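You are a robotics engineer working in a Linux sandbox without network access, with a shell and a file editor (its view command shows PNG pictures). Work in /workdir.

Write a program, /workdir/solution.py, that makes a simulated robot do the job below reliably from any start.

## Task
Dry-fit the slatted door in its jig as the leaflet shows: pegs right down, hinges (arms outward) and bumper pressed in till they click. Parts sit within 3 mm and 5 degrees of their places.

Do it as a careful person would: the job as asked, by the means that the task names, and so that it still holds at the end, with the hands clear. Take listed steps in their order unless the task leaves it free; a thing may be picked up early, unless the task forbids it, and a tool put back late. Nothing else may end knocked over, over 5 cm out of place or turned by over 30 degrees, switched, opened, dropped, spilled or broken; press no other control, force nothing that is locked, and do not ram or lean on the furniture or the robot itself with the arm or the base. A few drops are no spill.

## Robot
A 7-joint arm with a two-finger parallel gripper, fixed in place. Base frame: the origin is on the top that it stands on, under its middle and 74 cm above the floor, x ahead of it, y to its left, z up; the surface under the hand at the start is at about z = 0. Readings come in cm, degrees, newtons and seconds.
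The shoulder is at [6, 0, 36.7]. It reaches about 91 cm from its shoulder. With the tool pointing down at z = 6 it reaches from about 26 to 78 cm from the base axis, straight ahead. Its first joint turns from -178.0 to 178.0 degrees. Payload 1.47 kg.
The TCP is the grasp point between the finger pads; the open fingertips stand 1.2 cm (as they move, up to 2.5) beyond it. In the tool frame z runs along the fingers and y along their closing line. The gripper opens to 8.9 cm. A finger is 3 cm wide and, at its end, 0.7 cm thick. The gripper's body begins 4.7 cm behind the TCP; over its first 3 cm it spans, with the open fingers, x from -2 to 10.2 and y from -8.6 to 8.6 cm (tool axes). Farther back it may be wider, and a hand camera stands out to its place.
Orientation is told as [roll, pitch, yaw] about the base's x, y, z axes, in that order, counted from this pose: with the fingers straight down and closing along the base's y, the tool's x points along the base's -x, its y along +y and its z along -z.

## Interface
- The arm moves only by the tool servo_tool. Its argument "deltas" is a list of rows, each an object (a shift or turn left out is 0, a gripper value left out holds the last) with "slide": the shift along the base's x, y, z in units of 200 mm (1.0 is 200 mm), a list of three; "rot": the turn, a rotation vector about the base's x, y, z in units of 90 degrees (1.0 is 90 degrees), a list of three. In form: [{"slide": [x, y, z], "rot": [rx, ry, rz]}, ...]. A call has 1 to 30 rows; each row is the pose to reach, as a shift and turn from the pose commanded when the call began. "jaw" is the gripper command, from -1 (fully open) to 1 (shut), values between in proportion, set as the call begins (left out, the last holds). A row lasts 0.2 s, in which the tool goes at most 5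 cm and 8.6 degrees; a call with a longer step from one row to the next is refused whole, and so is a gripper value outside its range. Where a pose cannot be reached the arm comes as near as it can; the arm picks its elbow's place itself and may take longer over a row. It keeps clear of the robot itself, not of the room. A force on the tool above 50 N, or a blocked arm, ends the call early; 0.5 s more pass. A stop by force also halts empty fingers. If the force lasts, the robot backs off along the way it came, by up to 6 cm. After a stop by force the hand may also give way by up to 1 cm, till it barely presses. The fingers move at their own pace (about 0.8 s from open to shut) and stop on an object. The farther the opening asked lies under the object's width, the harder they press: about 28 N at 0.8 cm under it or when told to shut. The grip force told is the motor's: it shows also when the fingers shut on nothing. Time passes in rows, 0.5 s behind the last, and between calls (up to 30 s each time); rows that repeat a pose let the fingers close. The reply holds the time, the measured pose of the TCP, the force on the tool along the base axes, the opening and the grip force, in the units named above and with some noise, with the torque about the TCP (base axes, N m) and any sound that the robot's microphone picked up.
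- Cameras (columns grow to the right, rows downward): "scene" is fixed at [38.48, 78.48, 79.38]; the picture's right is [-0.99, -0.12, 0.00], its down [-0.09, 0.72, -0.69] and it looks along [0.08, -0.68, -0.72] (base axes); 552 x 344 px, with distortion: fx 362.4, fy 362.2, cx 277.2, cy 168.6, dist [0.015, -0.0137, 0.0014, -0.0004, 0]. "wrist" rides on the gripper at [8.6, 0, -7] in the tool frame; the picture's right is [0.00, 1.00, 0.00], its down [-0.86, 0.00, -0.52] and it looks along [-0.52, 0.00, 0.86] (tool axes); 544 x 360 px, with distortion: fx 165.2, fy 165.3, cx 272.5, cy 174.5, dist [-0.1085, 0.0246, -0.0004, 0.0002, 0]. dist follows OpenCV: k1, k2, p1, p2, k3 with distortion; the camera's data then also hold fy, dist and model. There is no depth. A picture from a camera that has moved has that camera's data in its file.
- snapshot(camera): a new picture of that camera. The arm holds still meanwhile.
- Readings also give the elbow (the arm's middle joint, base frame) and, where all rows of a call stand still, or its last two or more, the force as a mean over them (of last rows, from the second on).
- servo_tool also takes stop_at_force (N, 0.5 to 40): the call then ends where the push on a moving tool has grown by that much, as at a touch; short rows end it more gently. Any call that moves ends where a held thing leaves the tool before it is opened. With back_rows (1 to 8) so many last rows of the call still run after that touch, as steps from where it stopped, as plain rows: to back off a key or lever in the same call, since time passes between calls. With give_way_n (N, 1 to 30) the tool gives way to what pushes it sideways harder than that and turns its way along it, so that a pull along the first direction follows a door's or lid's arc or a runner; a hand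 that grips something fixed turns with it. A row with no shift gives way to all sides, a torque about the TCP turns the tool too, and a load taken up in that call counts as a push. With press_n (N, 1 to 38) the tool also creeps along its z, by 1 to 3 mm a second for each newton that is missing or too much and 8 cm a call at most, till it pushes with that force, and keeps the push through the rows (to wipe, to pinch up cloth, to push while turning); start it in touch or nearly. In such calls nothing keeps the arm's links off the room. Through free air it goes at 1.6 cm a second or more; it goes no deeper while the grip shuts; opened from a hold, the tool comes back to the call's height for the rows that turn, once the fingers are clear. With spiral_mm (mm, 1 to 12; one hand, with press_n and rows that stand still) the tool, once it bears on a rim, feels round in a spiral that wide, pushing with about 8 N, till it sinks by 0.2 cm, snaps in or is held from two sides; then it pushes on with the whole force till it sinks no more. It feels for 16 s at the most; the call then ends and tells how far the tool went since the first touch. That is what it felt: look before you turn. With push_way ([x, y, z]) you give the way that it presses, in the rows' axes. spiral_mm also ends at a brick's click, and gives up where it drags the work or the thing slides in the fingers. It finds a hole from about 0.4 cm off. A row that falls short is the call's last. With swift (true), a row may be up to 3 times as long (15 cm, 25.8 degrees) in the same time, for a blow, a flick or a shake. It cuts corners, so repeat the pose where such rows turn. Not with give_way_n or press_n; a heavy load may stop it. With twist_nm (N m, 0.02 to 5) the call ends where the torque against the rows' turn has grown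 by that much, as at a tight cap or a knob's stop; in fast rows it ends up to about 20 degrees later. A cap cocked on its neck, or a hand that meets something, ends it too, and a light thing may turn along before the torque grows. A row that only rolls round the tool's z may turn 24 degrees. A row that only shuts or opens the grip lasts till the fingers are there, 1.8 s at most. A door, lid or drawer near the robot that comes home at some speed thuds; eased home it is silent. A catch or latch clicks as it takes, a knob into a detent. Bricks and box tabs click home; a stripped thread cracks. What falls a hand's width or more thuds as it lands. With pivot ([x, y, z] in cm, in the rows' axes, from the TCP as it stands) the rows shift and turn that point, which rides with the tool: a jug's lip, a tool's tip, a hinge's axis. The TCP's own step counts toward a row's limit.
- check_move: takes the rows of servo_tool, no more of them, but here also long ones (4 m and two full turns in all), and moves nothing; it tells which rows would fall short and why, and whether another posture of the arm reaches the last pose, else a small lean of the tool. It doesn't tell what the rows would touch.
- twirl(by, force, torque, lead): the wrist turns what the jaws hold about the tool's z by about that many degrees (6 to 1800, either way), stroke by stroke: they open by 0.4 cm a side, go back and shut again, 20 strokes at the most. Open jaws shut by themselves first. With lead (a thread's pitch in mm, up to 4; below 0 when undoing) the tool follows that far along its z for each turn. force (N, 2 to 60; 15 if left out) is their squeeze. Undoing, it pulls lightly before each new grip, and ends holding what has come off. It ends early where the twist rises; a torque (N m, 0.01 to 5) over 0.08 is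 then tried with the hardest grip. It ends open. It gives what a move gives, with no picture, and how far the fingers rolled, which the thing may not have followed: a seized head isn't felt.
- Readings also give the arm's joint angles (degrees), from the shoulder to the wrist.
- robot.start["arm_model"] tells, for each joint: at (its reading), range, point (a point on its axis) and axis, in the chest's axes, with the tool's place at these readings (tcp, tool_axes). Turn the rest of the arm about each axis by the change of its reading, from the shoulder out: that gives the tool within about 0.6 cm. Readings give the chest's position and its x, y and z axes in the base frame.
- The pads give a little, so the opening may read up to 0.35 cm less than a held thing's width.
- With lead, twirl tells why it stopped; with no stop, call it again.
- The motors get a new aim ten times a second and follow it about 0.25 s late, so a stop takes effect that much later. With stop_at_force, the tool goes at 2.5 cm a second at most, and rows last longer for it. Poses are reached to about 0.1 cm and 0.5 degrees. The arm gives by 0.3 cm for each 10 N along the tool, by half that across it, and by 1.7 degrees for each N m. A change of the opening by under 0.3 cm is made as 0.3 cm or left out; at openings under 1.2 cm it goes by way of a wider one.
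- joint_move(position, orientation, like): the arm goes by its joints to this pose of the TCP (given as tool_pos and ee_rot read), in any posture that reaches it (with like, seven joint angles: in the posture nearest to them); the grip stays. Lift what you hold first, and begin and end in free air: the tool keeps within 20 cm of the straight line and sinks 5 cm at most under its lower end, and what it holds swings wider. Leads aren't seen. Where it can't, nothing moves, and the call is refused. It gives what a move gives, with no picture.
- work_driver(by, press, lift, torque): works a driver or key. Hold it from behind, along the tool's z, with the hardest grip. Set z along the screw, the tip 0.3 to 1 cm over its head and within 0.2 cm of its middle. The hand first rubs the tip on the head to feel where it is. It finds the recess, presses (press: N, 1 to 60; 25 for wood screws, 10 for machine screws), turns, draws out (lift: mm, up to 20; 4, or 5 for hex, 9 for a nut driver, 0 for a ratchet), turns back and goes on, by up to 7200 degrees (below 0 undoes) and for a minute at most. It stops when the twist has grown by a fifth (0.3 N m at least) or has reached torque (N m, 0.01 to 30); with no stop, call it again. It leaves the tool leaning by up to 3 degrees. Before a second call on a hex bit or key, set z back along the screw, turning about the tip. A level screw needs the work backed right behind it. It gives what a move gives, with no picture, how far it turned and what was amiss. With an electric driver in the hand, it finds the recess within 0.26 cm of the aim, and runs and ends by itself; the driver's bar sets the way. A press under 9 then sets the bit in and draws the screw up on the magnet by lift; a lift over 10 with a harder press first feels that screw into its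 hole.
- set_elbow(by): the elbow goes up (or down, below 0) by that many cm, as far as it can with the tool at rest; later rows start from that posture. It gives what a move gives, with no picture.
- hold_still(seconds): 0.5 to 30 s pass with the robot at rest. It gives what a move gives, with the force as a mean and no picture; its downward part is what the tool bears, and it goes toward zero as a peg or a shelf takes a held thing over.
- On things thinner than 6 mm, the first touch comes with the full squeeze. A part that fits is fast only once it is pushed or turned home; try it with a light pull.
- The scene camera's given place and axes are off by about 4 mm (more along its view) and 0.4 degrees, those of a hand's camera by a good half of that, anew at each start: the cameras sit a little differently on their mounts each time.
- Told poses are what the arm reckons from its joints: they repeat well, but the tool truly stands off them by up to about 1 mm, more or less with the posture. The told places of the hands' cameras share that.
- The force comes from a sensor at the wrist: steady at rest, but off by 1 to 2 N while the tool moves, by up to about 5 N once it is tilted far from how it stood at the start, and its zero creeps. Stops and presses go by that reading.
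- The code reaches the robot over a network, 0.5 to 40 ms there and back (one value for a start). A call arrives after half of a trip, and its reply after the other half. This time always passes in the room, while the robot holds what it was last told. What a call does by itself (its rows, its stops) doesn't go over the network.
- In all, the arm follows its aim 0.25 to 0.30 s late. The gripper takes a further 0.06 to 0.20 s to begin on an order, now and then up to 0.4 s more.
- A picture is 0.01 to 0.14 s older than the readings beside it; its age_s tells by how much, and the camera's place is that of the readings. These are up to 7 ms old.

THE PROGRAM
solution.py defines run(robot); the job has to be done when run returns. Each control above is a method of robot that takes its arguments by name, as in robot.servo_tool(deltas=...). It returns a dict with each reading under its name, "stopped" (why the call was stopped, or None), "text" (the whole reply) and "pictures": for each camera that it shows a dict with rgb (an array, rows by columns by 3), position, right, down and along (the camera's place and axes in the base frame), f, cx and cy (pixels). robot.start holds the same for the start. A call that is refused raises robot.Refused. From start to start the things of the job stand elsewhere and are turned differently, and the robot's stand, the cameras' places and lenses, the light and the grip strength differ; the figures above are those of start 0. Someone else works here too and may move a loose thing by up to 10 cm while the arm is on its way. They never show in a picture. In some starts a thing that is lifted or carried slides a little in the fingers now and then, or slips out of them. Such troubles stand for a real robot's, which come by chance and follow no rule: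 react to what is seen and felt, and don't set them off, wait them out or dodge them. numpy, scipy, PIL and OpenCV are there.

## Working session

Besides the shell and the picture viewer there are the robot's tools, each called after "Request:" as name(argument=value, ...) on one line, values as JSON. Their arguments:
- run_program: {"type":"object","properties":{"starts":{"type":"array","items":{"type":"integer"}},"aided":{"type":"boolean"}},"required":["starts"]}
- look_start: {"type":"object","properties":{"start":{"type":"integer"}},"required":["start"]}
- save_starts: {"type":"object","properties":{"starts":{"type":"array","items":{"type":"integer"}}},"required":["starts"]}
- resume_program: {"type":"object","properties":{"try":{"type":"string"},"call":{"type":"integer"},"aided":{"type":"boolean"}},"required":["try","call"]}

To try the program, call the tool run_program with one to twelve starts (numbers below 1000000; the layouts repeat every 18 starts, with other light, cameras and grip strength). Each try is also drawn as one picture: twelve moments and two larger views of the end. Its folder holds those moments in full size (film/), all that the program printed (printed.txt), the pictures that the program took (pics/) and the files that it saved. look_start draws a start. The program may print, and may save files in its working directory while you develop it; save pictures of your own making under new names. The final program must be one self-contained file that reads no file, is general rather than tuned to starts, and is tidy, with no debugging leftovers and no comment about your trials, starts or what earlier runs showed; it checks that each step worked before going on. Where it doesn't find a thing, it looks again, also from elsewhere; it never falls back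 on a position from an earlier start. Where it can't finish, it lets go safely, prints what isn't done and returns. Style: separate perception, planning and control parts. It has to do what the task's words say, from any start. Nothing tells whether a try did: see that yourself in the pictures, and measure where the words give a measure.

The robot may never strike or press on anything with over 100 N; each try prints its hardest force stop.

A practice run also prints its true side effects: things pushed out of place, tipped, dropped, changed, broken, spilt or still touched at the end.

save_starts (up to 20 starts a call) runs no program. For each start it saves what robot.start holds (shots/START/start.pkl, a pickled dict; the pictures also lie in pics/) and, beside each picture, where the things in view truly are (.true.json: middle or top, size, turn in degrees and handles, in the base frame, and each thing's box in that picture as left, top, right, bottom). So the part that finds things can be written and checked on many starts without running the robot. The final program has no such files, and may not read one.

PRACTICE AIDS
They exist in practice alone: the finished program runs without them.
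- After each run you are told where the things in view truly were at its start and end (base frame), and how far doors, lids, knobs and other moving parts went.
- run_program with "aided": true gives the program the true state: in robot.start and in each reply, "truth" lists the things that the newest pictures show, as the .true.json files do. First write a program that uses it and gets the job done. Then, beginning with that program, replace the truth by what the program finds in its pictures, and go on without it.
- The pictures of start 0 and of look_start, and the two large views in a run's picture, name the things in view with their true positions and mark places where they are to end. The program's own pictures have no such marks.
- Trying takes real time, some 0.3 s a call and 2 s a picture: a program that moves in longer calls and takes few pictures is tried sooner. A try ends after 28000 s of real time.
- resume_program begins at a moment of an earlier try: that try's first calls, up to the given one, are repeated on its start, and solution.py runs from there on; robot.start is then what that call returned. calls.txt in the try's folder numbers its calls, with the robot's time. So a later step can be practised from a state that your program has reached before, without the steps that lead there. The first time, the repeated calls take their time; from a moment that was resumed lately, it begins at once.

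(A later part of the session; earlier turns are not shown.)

Request:
run_program(starts=[225,226,227,228,229,230,231,232,233])

```text
start 225: the program ran to its end; ended at 1378 s after 728 calls; force stops 0; side effects: none; picture: runs/049_start225/film.png
truly, at the start (base frame, cm): door jig middle [55.9, 7.8, 1.4], turned 135.0 degrees; hinge stile middle [75.9, -11.6, 2.1], turned 135.0 degrees; bumper stile middle [70.3, -6.0, 2.1], turned 135.0 degrees; half-lap rail middle [80.0, -18.5, 2.1], turned -135.0 degrees; half-lap rail middle [85.3, -23.8, 2.1], turned -135.0 degrees; walnut slat middle [36.6, 16.8, 1.8], turned -135.0 degrees; walnut slat middle [33.1, 20.4, 1.8], turned -135.0 degrees; walnut slat middle [29.6, 23.9, 1.8], turned -135.0 degrees; walnut slat middle [26.0, 27.4, 1.8], turned -135.0 degrees; walnut slat middle [22.5, 31.0, 1.8], turned -135.0 degrees; corner peg middle [44.9, 25.1, 3.0], turned 135.0 degrees; corner peg middle [42.1, 27.9, 3.0], turned 135.0 degrees; corner peg middle [39.3, 30.8, 3.0], turned 135.0 degrees; corner peg middle [36.4, 33.6, 3.0], turned 135.0 degrees; press-in hinge middle [54.0, 34.7, 2.0], turned 57.0 degrees; press-in hinge middle [44.8, 44.0, 1.6], turned -52.0 degrees
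truly, at the end (base frame, cm): door jig middle [55.8, 7.8, 1.4], turned 135.0 degrees; hinge stile middle [62.5, 1.0, 3.0], turned 135.0 degrees; bumper stile middle [49.1, 14.5, 3.0], turned 135.0 degrees; half-lap rail middle [46.1, -1.9, 3.0], turned 135.0 degrees; half-lap rail middle [65.5, 17.5, 3.0], turned 135.0 degrees; walnut slat middle [61.7, 13.7, 3.3], turned -45.0 degrees; walnut slat middle [58.7, 10.7, 3.3], turned 135.0 degrees; walnut slat middle [55.8, 7.8, 3.3], turned 135.0 degrees; walnut slat middle [52.8, 4.8, 3.3], turned -45.0 degrees; walnut slat middle [49.9, 1.9, 3.3], turned -45.0 degrees; corner peg middle [52.8, -8.7, 3.9], turned 142.0 degrees; corner peg middle [39.4, 4.8, 3.9], turned 135.0 degrees; corner peg middle [72.3, 10.8, 3.9], turned 144.0 degrees; corner peg middle [58.8, 24.2, 3.9], turned 171.0 degrees; press-in hinge middle [68.4, 6.2, 5.9], turned 135.0 degrees; press-in hinge middle [57.4, -4.8, 5.9], turned 136.0 degrees
Done: the door is dry-fitted.

start 226: the program ran to its end; ended at 1051 s after 606 calls; force stops 0; side effects: none; picture: runs/049_start226/film.png
truly, at the start (base frame, cm): door jig middle [48.8, 7.8, 1.4], turned 135.0 degrees; hinge stile middle [68.9, -11.6, 2.1], turned 135.0 degrees; bumper stile middle [63.2, -6.0, 2.1], turned 135.0 degrees; half-lap rail middle [73.0, -18.5, 2.1], turned -135.0 degrees; half-lap rail middle [82.1, -22.4, 2.1], turned -143.0 degrees; walnut slat middle [29.6, 16.8, 1.8], turned -135.0 degrees; walnut slat middle [26.0, 20.4, 1.8], turned -135.0 degrees; walnut slat middle [22.5, 23.9, 1.8], turned -135.0 degrees; walnut slat middle [19.0, 27.4, 1.8], turned -135.0 degrees; walnut slat middle [15.4, 31.0, 1.8], turned -135.0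 degrees; corner peg middle [37.8, 25.1, 3.0], turned 135.0 degrees; corner peg middle [35.0, 27.9, 3.0], turned 135.0 degrees; corner peg middle [32.2, 30.8, 3.0], turned 135.0 degrees; corner peg middle [29.4, 33.6, 3.0], turned 135.0 degrees; press-in hinge middle [46.5, 34.9, 2.0], turned 68.0 degrees; press-in hinge middle [34.5, 38.3, 4.5], turned 135.0 degrees
truly, at the end (base frame, cm): door jig middle [48.8, 7.8, 1.4], turned 135.0 degrees; hinge stile middle [55.5, 1.0, 3.0], turned 135.0 degrees; bumper stile middle [42.0, 14.5, 3.0], turned 135.0 degrees; half-lap rail middle [39.1, -2.0, 3.0], turned -45.0 degrees; half-lap rail middle [58.5, 17.5, 3.0], turned 135.0 degrees; walnut slat middle [54.6, 13.7, 3.3], turned -45.0 degrees; walnut slat middle [51.8, 10.7, 3.3], turned -45.0 degrees; walnut slat middle [48.8, 7.7, 3.3], turned -45.0 degrees; walnut slat middle [45.9, 4.8, 3.3], turned -45.0 degrees; walnut slat middle [42.9, 1.8, 3.3], turned -45.0 degrees; corner peg middle [45.8, -8.7, 3.9], turned 135.0 degrees; corner peg middle [32.3, 4.8, 3.9], turned 134.0 degrees; corner peg middle [65.2, 10.8, 3.9], turned 135.0 degrees; corner peg middle [51.8, 24.2, 3.9], turned 135.0 degrees; press-in hinge middle [61.3, 6.2, 5.9], turned 135.0 degrees; press-in hinge middle [50.3, -4.9, 5.9], turned 135.0 degrees
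Done: the door is dry-fitted.

start 227: the program ran to its end; ended at 994 s after 591 calls; force stops 0; side effects: none; picture: runs/049_start227/film.png
truly, at the start (base frame, cm): door jig middle [48.8, 7.8, 1.4], turned 135.0 degrees; hinge stile middle [68.9, -11.6, 2.1], turned 135.0 degrees; bumper stile middle [63.2, -6.0, 2.1], turned 135.0 degrees; half-lap rail middle [78.6, -14.3, 2.1], turned -137.0 degrees; half-lap rail middle [78.3, -23.8, 2.1], turned -135.0 degrees; walnut slat middle [29.6, 16.8, 1.8], turned -135.0 degrees; walnut slat middle [26.0, 20.4, 1.8], turned -135.0 degrees; walnut slat middle [22.5, 23.9, 1.8], turned -135.0 degrees; walnut slat middle [19.0, 27.4, 1.8], turned -135.0 degrees; walnut slat middle [15.4, 31.0, 1.8], turned -135.0 degrees; corner peg middle [37.8, 25.1, 3.0], turned 135.0 degrees; corner peg middle [35.0, 27.9, 3.0], turned 135.0 degrees; press-in hinge middle [40.9, 32.0, 4.5], turned 135.0 degrees; press-in hinge middle [34.5, 38.3, 4.5], turned 135.0 degrees; push-in bumper middle [29.4, 43.5, 2.6], turned 135.0 degrees; slat parts board middle [27.6, 29.0, 1.3], turned 135.0 degrees
truly, at the end (base frame, cm): door jig middle [48.8, 7.8, 1.4], turned 135.0 degrees; hinge stile middle [55.5, 1.1, 3.0], turned 135.0 degrees; bumper stile middle [42.1, 14.5, 3.0], turned 135.0 degrees; half-lap rail middle [39.0, -1.9, 3.0], turned 135.0 degrees; half-lap rail middle [58.5, 17.5, 3.0], turned -45.0 degrees; walnut slat middle [54.6, 13.7, 3.3], turned 135.0 degrees; walnut slat middle [51.7, 10.8, 3.3], turned -45.0 degrees; walnut slat middle [48.8, 7.9, 3.3], turned -45.0 degrees; walnut slat middle [45.9, 4.8, 3.3], turned -45.0 degrees; walnut slat middle [42.9, 1.8, 3.3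], turned -45.0 degrees; corner peg middle [45.8, -8.7, 3.9], turned 140.0 degrees; corner peg middle [32.3, 4.8, 3.9], turned 135.0 degrees; corner peg middle [65.2, 10.8, 3.9], turned 135.0 degrees; corner peg middle [51.8, 24.2, 3.9], turned 135.0 degrees; press-in hinge middle [50.4, -4.8, 5.9], turned 135.0 degrees; press-in hinge middle [61.4, 6.2, 5.9], turned 135.0 degrees
Done: the door is dry-fitted.

start 228: the program ran to its end; ended at 1294 s after 703 calls; force stops 0; side effects: none; picture: runs/049_start228/film.png
truly, at the start (base frame, cm): door jig middle [35.0, -29.0, 1.4], turned 90.0 degrees; hinge stile middle [34.2, -57.8, 2.1], turned 92.0 degrees; bumper stile middle [33.9, -49.8, 2.1], turned 92.0 degrees; half-lap rail middle [32.4, -65.6, 2.1], turned -178.0 degrees; half-lap rail middle [32.6, -73.1, 2.1], turned -178.0 degrees; walnut slat middle [27.8, -9.0, 1.8], turned 180.0 degrees; walnut slat middle [27.8, -4.0, 1.8], turned 180.0 degrees; walnut slat middle [27.8, 1.0, 1.8], turned 180.0 degrees; walnut slat middle [27.8, 6.0, 1.8], turned 180.0 degrees; walnut slat middle [27.8, 11.0, 1.8], turned 180.0 degrees; corner peg middle [39.5, -9.0, 3.0], turned 90.0 degrees; corner peg middle [39.5, -5.0, 3.0], turned 90.0 degrees; corner peg middle [39.5, -1.0, 3.0], turned 90.0 degrees; corner peg middle [39.5, 3.0, 3.0], turned 90.0 degrees; press-in hinge middle [52.5, -8.7, 2.0], turned 15.0 degrees; press-in hinge middle [46.5, 2.7, 4.5], turned 90.0 degrees
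truly, at the end (base frame, cm): door jig middle [35.0, -29.0, 1.4], turned 90.0 degrees; hinge stile middle [35.0, -38.5, 3.0], turned 90.0 degrees; bumper stile middle [35.0, -19.5, 3.0], turned 90.0 degrees; half-lap rail middle [21.2, -29.0, 3.0], turned -90.0 degrees; half-lap rail middle [48.8, -29.0, 3.0], turned 90.0 degrees; walnut slat middle [43.4, -29.0, 3.3], turned 90.0 degrees; walnut slat middle [39.2, -29.0, 3.3], turned -90.0 degrees; walnut slat middle [35.0, -28.9, 3.3], turned -90.0 degrees; walnut slat middle [30.9, -29.0, 3.3], turned -90.0 degrees; walnut slat middle [26.7, -29.1, 3.3], turned -90.0 degrees; corner peg middle [21.3, -19.5, 3.9], turned 90.0 degrees; corner peg middle [48.7, -38.5, 3.9], turned 90.0 degrees; corner peg middle [48.8, -19.5, 3.9], turned 94.0 degrees; press-in hinge middle [42.8, -39.0, 5.9], turned 90.0 degrees; press-in hinge middle [27.2, -39.0, 5.9], turned 89.0 degrees; push-in bumper middle [35.0, -18.9, 4.0], turned 90.0 degrees
Done: the door is dry-fitted.

start 229: the program ran to its end; ended at 1178 s after 668 calls; force stops 0; side effects: none; picture: runs/049_start229/film.png
truly, at the start (base frame, cm): door jig middle [40.0, 26.0, 1.4], turned 90.0 degrees; hinge stile middle [40.2, -2.8, 2.1], turned 93.0 degrees; bumper stile middle [39.8, 5.2, 2.1], turned 93.0 degrees; half-lap rail middle [33.6, -10.2, 2.1], turned -177.0 degrees; half-lap rail middle [33.5, -20.8, 2.1], turned -159.0 degrees; walnut slat middle [32.8, 46.0, 1.8], turned -180.0 degrees; walnut slat middle [32.8, 51.0, 1.8], turned -180.0 degrees; walnut slat middle [32.8, 56.0, 1.8], turned -180.0 degrees; walnut slat middle [32.8, 61.0, 1.8], turned -180.0 degrees; walnut slat middle [32.8, 66.0, 1.8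], turned -180.0 degrees; corner peg middle [44.5, 46.0, 3.0], turned 90.0 degrees; corner peg middle [44.5, 50.0, 3.0], turned 90.0 degrees; corner peg middle [44.5, 54.0, 3.0], turned 90.0 degrees; corner peg middle [44.5, 58.0, 3.0], turned 90.0 degrees; press-in hinge middle [51.5, 48.7, 4.5], turned 90.0 degrees; press-in hinge middle [51.5, 57.7, 4.5], turned 90.0 degrees
truly, at the end (base frame, cm): door jig middle [40.0, 26.0, 1.4], turned 90.0 degrees; hinge stile middle [40.0, 16.5, 3.0], turned 90.0 degrees; bumper stile middle [40.0, 35.5, 3.0], turned 90.0 degrees; half-lap rail middle [26.2, 26.0, 3.0], turned -90.0 degrees; half-lap rail middle [53.8, 26.0, 3.0], turned -90.0 degrees; walnut slat middle [48.3, 26.0, 3.3], turned 90.0 degrees; walnut slat middle [44.1, 26.0, 3.3], turned -90.0 degrees; walnut slat middle [40.0, 26.0, 3.3], turned -90.0 degrees; walnut slat middle [35.8, 26.0, 3.3], turned 90.0 degrees; walnut slat middle [31.6, 26.0, 3.3], turned 90.0 degrees; corner peg middle [26.2, 35.5, 3.9], turned 90.0 degrees; corner peg middle [53.7, 16.5, 3.9], turned 91.0 degrees; corner peg middle [53.8, 35.5, 3.9], turned 90.0 degrees; press-in hinge middle [32.2, 16.0, 5.9], turned 88.0 degrees; press-in hinge middle [47.8, 16.0, 5.9], turned 90.0 degrees; push-in bumper middle [40.0, 36.1, 4.0], turned -177.0 degrees
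Done: the door is dry-fitted.

start 230: the program ran to its end; ended at 1153 s after 554 calls; force stops 0; side effects: none; picture: runs/049_start230/film.png
truly, at the start (base frame, cm): door jig middle [55.9, 7.8, 1.4], turned 135.0 degrees; hinge stile middle [75.9, -12.7, 2.1], turned 133.0 degrees; bumper stile middle [70.4, -6.9, 2.1], turned 133.0 degrees; half-lap rail middle [79.8, -19.7, 2.1], turned -137.0 degrees; half-lap rail middle [84.9, -25.2, 2.1], turned -137.0 degrees; walnut slat middle [36.6, 16.8, 1.8], turned -135.0 degrees; walnut slat middle [33.1, 20.4, 1.8], turned -135.0 degrees; walnut slat middle [29.6, 23.9, 1.8], turned -135.0 degrees; walnut slat middle [26.0, 27.4, 1.8], turned -135.0 degrees; walnut slat middle [22.5, 31.0, 1.8], turned -135.0 degrees; corner peg middle [44.9, 25.1, 3.0], turned 135.0 degrees; corner peg middle [42.1, 27.9, 3.0], turned 135.0 degrees; corner peg middle [39.3, 30.8, 3.0], turned 135.0 degrees; corner peg middle [36.4, 33.6, 3.0], turned 135.0 degrees; press-in hinge middle [47.9, 32.0, 4.5], turned 135.0 degrees; press-in hinge middle [41.6, 38.3, 4.5], turned 135.0 degrees
truly, at the end (base frame, cm): door jig middle [55.9, 7.8, 1.4], turned 135.0 degrees; hinge stile middle [62.6, 1.1, 3.0], turned 135.0 degrees; bumper stile middle [66.5, -3.1, 2.4], turned 134.0 degrees; half-lap rail middle [79.8, -19.7, 2.1], turned -137.0 degrees; half-lap rail middle [84.9, -25.2, 2.1], turned -137.0 degrees; walnut slat middle [36.6, 16.8, 1.8], turned -135.0 degrees; walnut slat middle [33.1, 20.4, 1.8], turned -135.0 degrees; walnut slat middle [29.6, 23.9, 1.8], turned -135.0 degrees; walnut slat middle [26.0, 27.4, 1.8], turned -135.0 degrees; walnut slat middle [22.5, 31.0, 1.8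], turned -135.0 degrees; corner peg middle [44.9, 25.1, 3.0], turned 135.0 degrees; corner peg middle [42.1, 27.9, 3.0], turned 135.0 degrees; corner peg middle [39.3, 30.8, 3.0], turned 135.0 degrees; corner peg middle [36.4, 33.6, 3.0], turned 135.0 degrees; press-in hinge middle [47.9, 32.0, 4.5], turned 135.0 degrees; press-in hinge middle [41.6, 38.3, 4.5], turned 135.0 degrees
Stopped, since a bumper stile could not be fitted. Not done: bumper stile, rail, rail, peg, peg, peg, peg, slat, slat, slat, slat, slat, hinge, hinge, bumper.

start 231: the program ran to its end; ended at 1260 s after 692 calls; force stops 0; side effects: none; picture: runs/049_start231/film.png
truly, at the start (base frame, cm): door jig middle [48.8, 7.8, 1.4], turned 135.0 degrees; hinge stile middle [69.2, -12.9, 2.1], turned 137.0 degrees; bumper stile middle [63.4, -7.5, 2.1], turned 137.0 degrees; half-lap rail middle [73.6, -19.7, 2.1], turned -133.0 degrees; half-lap rail middle [79.1, -24.8, 2.1], turned -133.0 degrees; walnut slat middle [29.6, 16.8, 1.8], turned -135.0 degrees; walnut slat middle [26.0, 20.4, 1.8], turned -135.0 degrees; walnut slat middle [22.5, 23.9, 1.8], turned -135.0 degrees; walnut slat middle [19.0, 27.4, 1.8], turned -135.0 degrees; walnut slat middle [15.4, 31.0, 1.8], turned -135.0 degrees; corner peg middle [37.8, 25.1, 3.0], turned 135.0 degrees; corner peg middle [35.0, 27.9, 3.0], turned 135.0 degrees; corner peg middle [32.2, 30.8, 3.0], turned 135.0 degrees; corner peg middle [29.3, 33.6, 3.0], turned 135.0 degrees; press-in hinge middle [46.5, 35.3, 1.6], turned 132.0 degrees; press-in hinge middle [38.7, 42.9, 2.0], turned 67.0 degrees
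truly, at the end (base frame, cm): door jig middle [48.8, 7.8, 1.4], turned 135.0 degrees; hinge stile middle [55.4, 1.0, 3.0], turned 135.0 degrees; bumper stile middle [42.0, 14.5, 3.0], turned 135.0 degrees; half-lap rail middle [39.0, -1.9, 3.0], turned -45.0 degrees; half-lap rail middle [58.5, 17.5, 3.0], turned 135.0 degrees; walnut slat middle [54.7, 13.7, 3.3], turned 135.0 degrees; walnut slat middle [51.7, 10.7, 3.3], turned -45.0 degrees; walnut slat middle [48.8, 7.8, 3.3], turned -45.0 degrees; walnut slat middle [45.8, 4.9, 3.3], turned 135.0 degrees; walnut slat middle [42.8, 1.9, 3.3], turned -45.0 degrees; corner peg middle [45.8, -8.7, 3.9], turned 135.0 degrees; corner peg middle [32.3, 4.8, 3.9], turned 135.0 degrees; corner peg middle [65.2, 10.8, 3.9], turned 135.0 degrees; corner peg middle [51.8, 24.2, 3.9], turned 135.0 degrees; press-in hinge middle [50.3, -4.8, 5.9], turned 134.0 degrees; press-in hinge middle [61.3, 6.2, 5.9], turned 135.0 degrees
Done: the door is dry-fitted.

start 232: the program ran to its end; ended at 1526 s after 785 calls; force stops 0; side effects: none; picture: runs/049_start232/film.png
truly, at the start (base frame, cm): door jig middle [45.0, -19.0, 1.4], turned 90.0 degrees; hinge stile middle [44.0, -47.4, 2.1], turned 89.0 degrees; bumper stile middle [44.1, -39.4, 2.1], turned 89.0 degrees; half-lap rail middle [41.9, -55.2, 2.1], turned 179.0 degrees; half-lap rail middle [50.3, -65.9, 2.1], turned -22.0 degrees; walnut slat middle [37.8, 1.0, 1.8], turned -180.0 degrees; walnut slat middle [37.8, 6.0, 1.8], turned -180.0 degrees; walnut slat middle [37.8, 11.0, 1.8], turned -180.0 degrees; walnut slat middle [37.8, 16.0, 1.8], turned -180.0 degrees; walnut slat middle [37.8, 21.0, 1.8], turned -180.0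 degrees; corner peg middle [49.5, 1.0, 3.0], turned 90.0 degrees; corner peg middle [49.5, 5.0, 3.0], turned 90.0 degrees; corner peg middle [49.5, 9.0, 3.0], turned 90.0 degrees; corner peg middle [49.5, 13.0, 3.0], turned 90.0 degrees; press-in hinge middle [55.0, -3.1, 2.4], turned -103.0 degrees; press-in hinge middle [62.6, 13.8, 2.1], turned -12.0 degrees
truly, at the end (base frame, cm): door jig middle [45.0, -19.0, 1.4], turned 90.0 degrees; hinge stile middle [45.0, -28.5, 3.0], turned 90.0 degrees; bumper stile middle [45.0, -9.5, 3.0], turned 90.0 degrees; half-lap rail middle [31.2, -19.0, 3.0], turned 90.0 degrees; half-lap rail middle [58.8, -19.0, 3.0], turned -90.0 degrees; walnut slat middle [53.3, -19.0, 3.3], turned 90.0 degrees; walnut slat middle [49.1, -19.0, 3.3], turned -90.0 degrees; walnut slat middle [45.0, -18.9, 3.3], turned 90.0 degrees; walnut slat middle [40.8, -19.0, 3.3], turned 90.0 degrees; walnut slat middle [36.6, -18.9, 3.3], turned 90.0 degrees; corner peg middle [31.3, -28.5, 3.9], turned 91.0 degrees; corner peg middle [31.2, -9.5, 3.9], turned 96.0 degrees; corner peg middle [58.8, -28.5, 3.9], turned 90.0 degrees; corner peg middle [58.8, -9.5, 3.9], turned 139.0 degrees; press-in hinge middle [52.8, -29.0, 5.9], turned 90.0 degrees; press-in hinge middle [37.2, -29.0, 5.9], turned 91.0 degrees
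Done: the door is dry-fitted.

start 233: the program ran to its end; ended at 999 s after 587 calls; force stops 0; side effects: none; picture: runs/049_start233/film.png
truly, at the start (base frame, cm): door jig middle [52.3, 11.3, 1.4], turned 135.0 degrees; hinge stile middle [72.4, -8.1, 2.1], turned 135.0 degrees; bumper stile middle [66.8, -2.4, 2.1], turned 135.0 degrees; half-lap rail middle [76.5, -15.0, 2.1], turned -135.0 degrees; half-lap rail middle [81.8, -20.3, 2.1], turned -135.0 degrees; walnut slat middle [33.4, 20.7, 1.8], turned -135.0 degrees; walnut slat middle [29.8, 24.2, 1.8], turned -135.0 degrees; walnut slat middle [26.3, 27.7, 1.8], turned -135.0 degrees; walnut slat middle [22.7, 31.3, 1.8], turned -135.0 degrees; walnut slat middle [19.2, 34.8, 1.8], turned -135.0 degrees; corner peg middle [41.6, 29.0, 3.0], turned 135.0 degrees; corner peg middle [38.8, 31.8, 3.0], turned 135.0 degrees; corner peg middle [36.0, 34.6, 3.0], turned 135.0 degrees; corner peg middle [33.1, 37.4, 3.0], turned 135.0 degrees; press-in hinge middle [44.7, 35.8, 4.5], turned 135.0 degrees; press-in hinge middle [40.3, 48.9, 2.0], turned 75.0 degrees
truly, at the end (base frame, cm): door jig middle [52.3, 11.3, 1.4], turned 135.0 degrees; hinge stile middle [59.0, 4.6, 3.0], turned 135.0 degrees; bumper stile middle [45.6, 18.0, 3.0], turned 135.0 degrees; half-lap rail middle [42.6, 1.6, 3.0], turned 135.0 degrees; half-lap rail middle [62.1, 21.1, 3.0], turned 135.0 degrees; walnut slat middle [58.2, 17.2, 3.3], turned 135.0 degrees; walnut slat middle [55.2, 14.2, 3.3], turned 135.0 degrees; walnut slat middle [52.3, 11.3, 3.3], turned -45.0 degrees; walnut slat middle [49.4, 8.3, 3.3], turned -45.0 degrees; walnut slat middle [46.3, 5.4, 3.3], turned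 -45.0 degrees; corner peg middle [35.9, 8.3, 3.9], turned 135.0 degrees; corner peg middle [68.8, 14.3, 3.9], turned 134.0 degrees; corner peg middle [55.3, 27.8, 3.9], turned 135.0 degrees; press-in hinge middle [53.8, -1.3, 5.9], turned 135.0 degrees; press-in hinge middle [64.9, 9.7, 5.9], turned 135.0 degrees; push-in bumper middle [45.1, 18.5, 4.0], turned 135.0 degrees
Done: the door is dry-fitted.
```

```bash
cd /workdir && md5sum solution.py && ls runs/049_start230/pics | wc -l && sed -n '55,175p' runs/049_start230/calls.txt | cut -c1-150
```

```text
9c71307071e86ab618cc8d291c1d7307  solution.py
354
55 98.7 s snapshot
56 99.5 s servo_tool
57 100.6 s hold_still
58 100.6 s snapshot
59 101.5 s servo_tool
60 104.9 s servo_tool
61 106.1 s servo_tool
62 107.5 s servo_tool
63 108.4 s servo_tool
64 109.4 s hold_still
65 109.4 s snapshot
66 111.2 s servo_tool
67 112.0 s servo_tool
68 114.4 s servo_tool
69 115.1 s servo_tool
70 121.8 s servo_tool
71 124.0 s servo_tool
72 126.2 s servo_tool
73 127.3 s hold_still
74 127.3 s snapshot
75 131.4 s servo_tool
76 133.1 s servo_tool
77 134.3 s servo_tool
78 136.8 s servo_tool
79 138.2 s servo_tool
80 139.6 s servo_tool
81 140.3 s servo_tool
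82 141.5 s servo_tool
83 142.9 s servo_tool
84 143.9 s hold_still
85 143.9 s snapshot
86 148.6 s servo_tool
87 149.6 s hold_still
88 149.6 s snapshot
89 158.8 s servo_tool
90 159.8 s hold_still
91 159.8 s snapshot
92 163.9 s servo_tool
93 164.9 s hold_still
94 164.9 s snapshot
95 168.8 s servo_tool
96 169.8 s hold_still
97 169.8 s snapshot
98 172.1 s servo_tool
99 173.2 s hold_still
100 173.2 s snapshot
101 179.9 s servo_tool
102 180.9 s hold_still
103 180.9 s snapshot
104 185.2 s servo_tool
105 186.2 s hold_still
106 186.3 s snapshot
107 190.7 s servo_tool
108 191.7 s hold_still
109 191.7 s snapshot
110 195.2 s servo_tool
111 196.2 s hold_still
112 196.3 s snapshot
113 199.8 s servo_tool
114 200.8 s hold_still
115 200.8 s snapshot
116 206.2 s servo_tool
117 207.2 s hold_still
118 207.2 s snapshot
119 211.1 s servo_tool
120 212.2 s hold_still
121 212.2 s snapshot
122 220.8 s servo_tool
123 221.8 s hold_still
124 221.8 s snapshot
125 226.6 s servo_tool
126 227.6 s hold_still
127 227.6 s snapshot
128 234.2 s servo_tool
129 235.2 s hold_still
130 235.2 s snapshot
131 238.9 s servo_tool
132 239.9 s hold_still
133 240.0 s snapshot
134 247.4 s servo_tool
135 248.4 s hold_still
136 248.4 s snapshot
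137 252.9 s servo_tool
138 254.0 s hold_still
139 254.0 s snapshot
140 261.7 s servo_tool
141 262.7 s hold_still
142 262.7 s snapshot
143 267.2 s servo_tool
144 268.2 s hold_still
145 268.3 s snapshot
146 271.0 s servo_tool
147 272.0 s hold_still
148 272.1 s snapshot
149 275.6 s servo_tool
150 276.6 s hold_still
151 276.6 s snapshot
152 281.7 s servo_tool
153 282.7 s hold_still
154 282.7 s snapshot
155 287.0 s servo_tool
156 288.6 s set_elbow
157 289.6 s hold_still
158 289.6 s snapshot
159 302.1 s servo_tool
160 308.7 s servo_tool
161 309.7 s hold_still
162 309.7 s snapshot
163 313.0 s servo_tool
164 314.0 s hold_still
165 314.0 s snapshot
166 316.5 s servo_tool
167 317.5 s hold_still
168 317.5 s snapshot
169 321.1 s servo_tool
170 322.1 s hold_still
171 322.1 s snapshot
172 328.0 s servo_tool
173 329.0 s hold_still
174 329.0 s snapshot
175 332.9 s servo_tool
```

View /workdir/runs/049_start230/film.png

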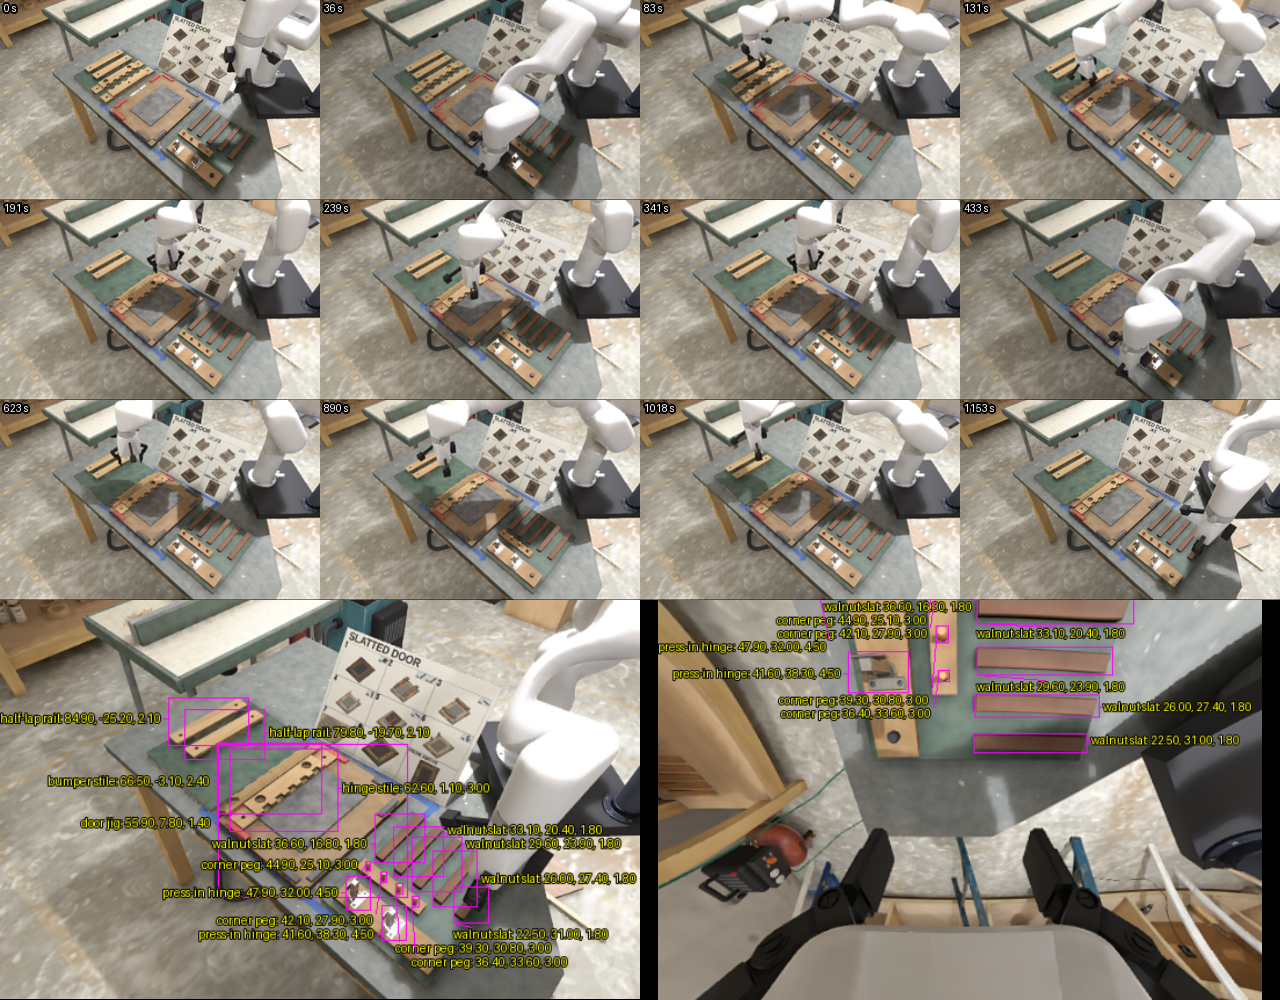

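```bash
cd /workdir; ls; wc -l src/*.py; cat runs/049_start230/printed.txt; cat runs/049_start230/calls.txt | sed -n 60,110p
```

```text
__pycache__
build.sh
cov.py
dl.py
dv.py
e1.py
e10.py
e2.py
e3.py
e4.py
e5.py
e6.py
e7.py
e8.py
e9.py
ed.py
fin.py
final_049.py
kin.py
lg.sh
log.txt
mk.py
mo.py
o40.txt
o52.txt
o56.txt
o58.txt
pics
runs
shots
solution.py
src
src_018
src_028
src_035
src_036
src_038
src_041
src_044
src_047
src_048
st.py
start0
t1.py
t10.py
t100.py
t101.py
t102.py
t11.py
t12.py
t13.py
t2.py
t20.py
t21.py
t3.py
t30.py
t31.py
t32.py
t33.py
t34.py
t35.py
t36.py
t37.py
t38.py
t39.py
t4.py
t40.py
t41.py
t42.py
t43.py
t44.py
t45.py
t46.py
t47.py
t5.py
t50.py
t51.py
t52.py
t53.py
t54.py
t55.py
t56.py
t57.py
t58.py
t59.py
t6.py
t60.py
t61.py
t62.py
t63.py
t64.py
t65.py
t66.py
t67.py
t7.py
t70.py
t71.py
t72.py
t73.py
t74.py
t75.py
t76.py
t77.py
t78.py
t79.py
t8.py
t80.py
t81.py
t82.py
t83.py
t84.py
t85.py
t86.py
t87.py
t88.py
t89.py
t9.py
t90.py
t91.py
t92.py
t93.py
t94.py
t95.py
t96.py
t97.py
t98.py
t99.py
t_body.py
tab.py
v
x_collect.py
x_dev.py
x_settle.py
x_survey.py
x_t1.py
x_t2.py
   106 src/00_base.py
   156 src/10_shape.py
    88 src/12_parts.py
   277 src/20_view.py
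   203 src/25_search.py
   379 src/30_bench.py
   106 src/40_kin.py
    24 src/45_room.py
    92 src/48_grasps.py
   316 src/50_plan.py
   139 src/60_arm.py
   213 src/65_scout.py
   451 src/70_job.py
  2550 total
Stopped, since a bumper stile could not be fitted. Not done: bumper stile, rail, rail, peg, peg, peg, peg, slat, slat, slat, slat, slat, hinge, hinge, bumper.
60 104.9 s servo_tool
61 106.1 s servo_tool
62 107.5 s servo_tool
63 108.4 s servo_tool
64 109.4 s hold_still
65 109.4 s snapshot
66 111.2 s servo_tool
67 112.0 s servo_tool
68 114.4 s servo_tool
69 115.1 s servo_tool
70 121.8 s servo_tool
71 124.0 s servo_tool
72 126.2 s servo_tool
73 127.3 s hold_still
74 127.3 s snapshot
75 131.4 s servo_tool
76 133.1 s servo_tool
77 134.3 s servo_tool
78 136.8 s servo_tool
79 138.2 s servo_tool
80 139.6 s servo_tool
81 140.3 s servo_tool
82 141.5 s servo_tool
83 142.9 s servo_tool
84 143.9 s hold_still
85 143.9 s snapshot
86 148.6 s servo_tool
87 149.6 s hold_still
88 149.6 s snapshot
89 158.8 s servo_tool
90 159.8 s hold_still
91 159.8 s snapshot
92 163.9 s servo_tool
93 164.9 s hold_still
94 164.9 s snapshot
95 168.8 s servo_tool
96 169.8 s hold_still
97 169.8 s snapshot
98 172.1 s servo_tool
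99 173.2 s hold_still
100 173.2 s snapshot
101 179.9 s servo_tool
102 180.9 s hold_still
103 180.9 s snapshot
104 185.2 s servo_tool
105 186.2 s hold_still
106 186.3 s snapshot
107 190.7 s servo_tool
108 191.7 s hold_still
109 191.7 s snapshot
110 195.2 s servo_tool
```

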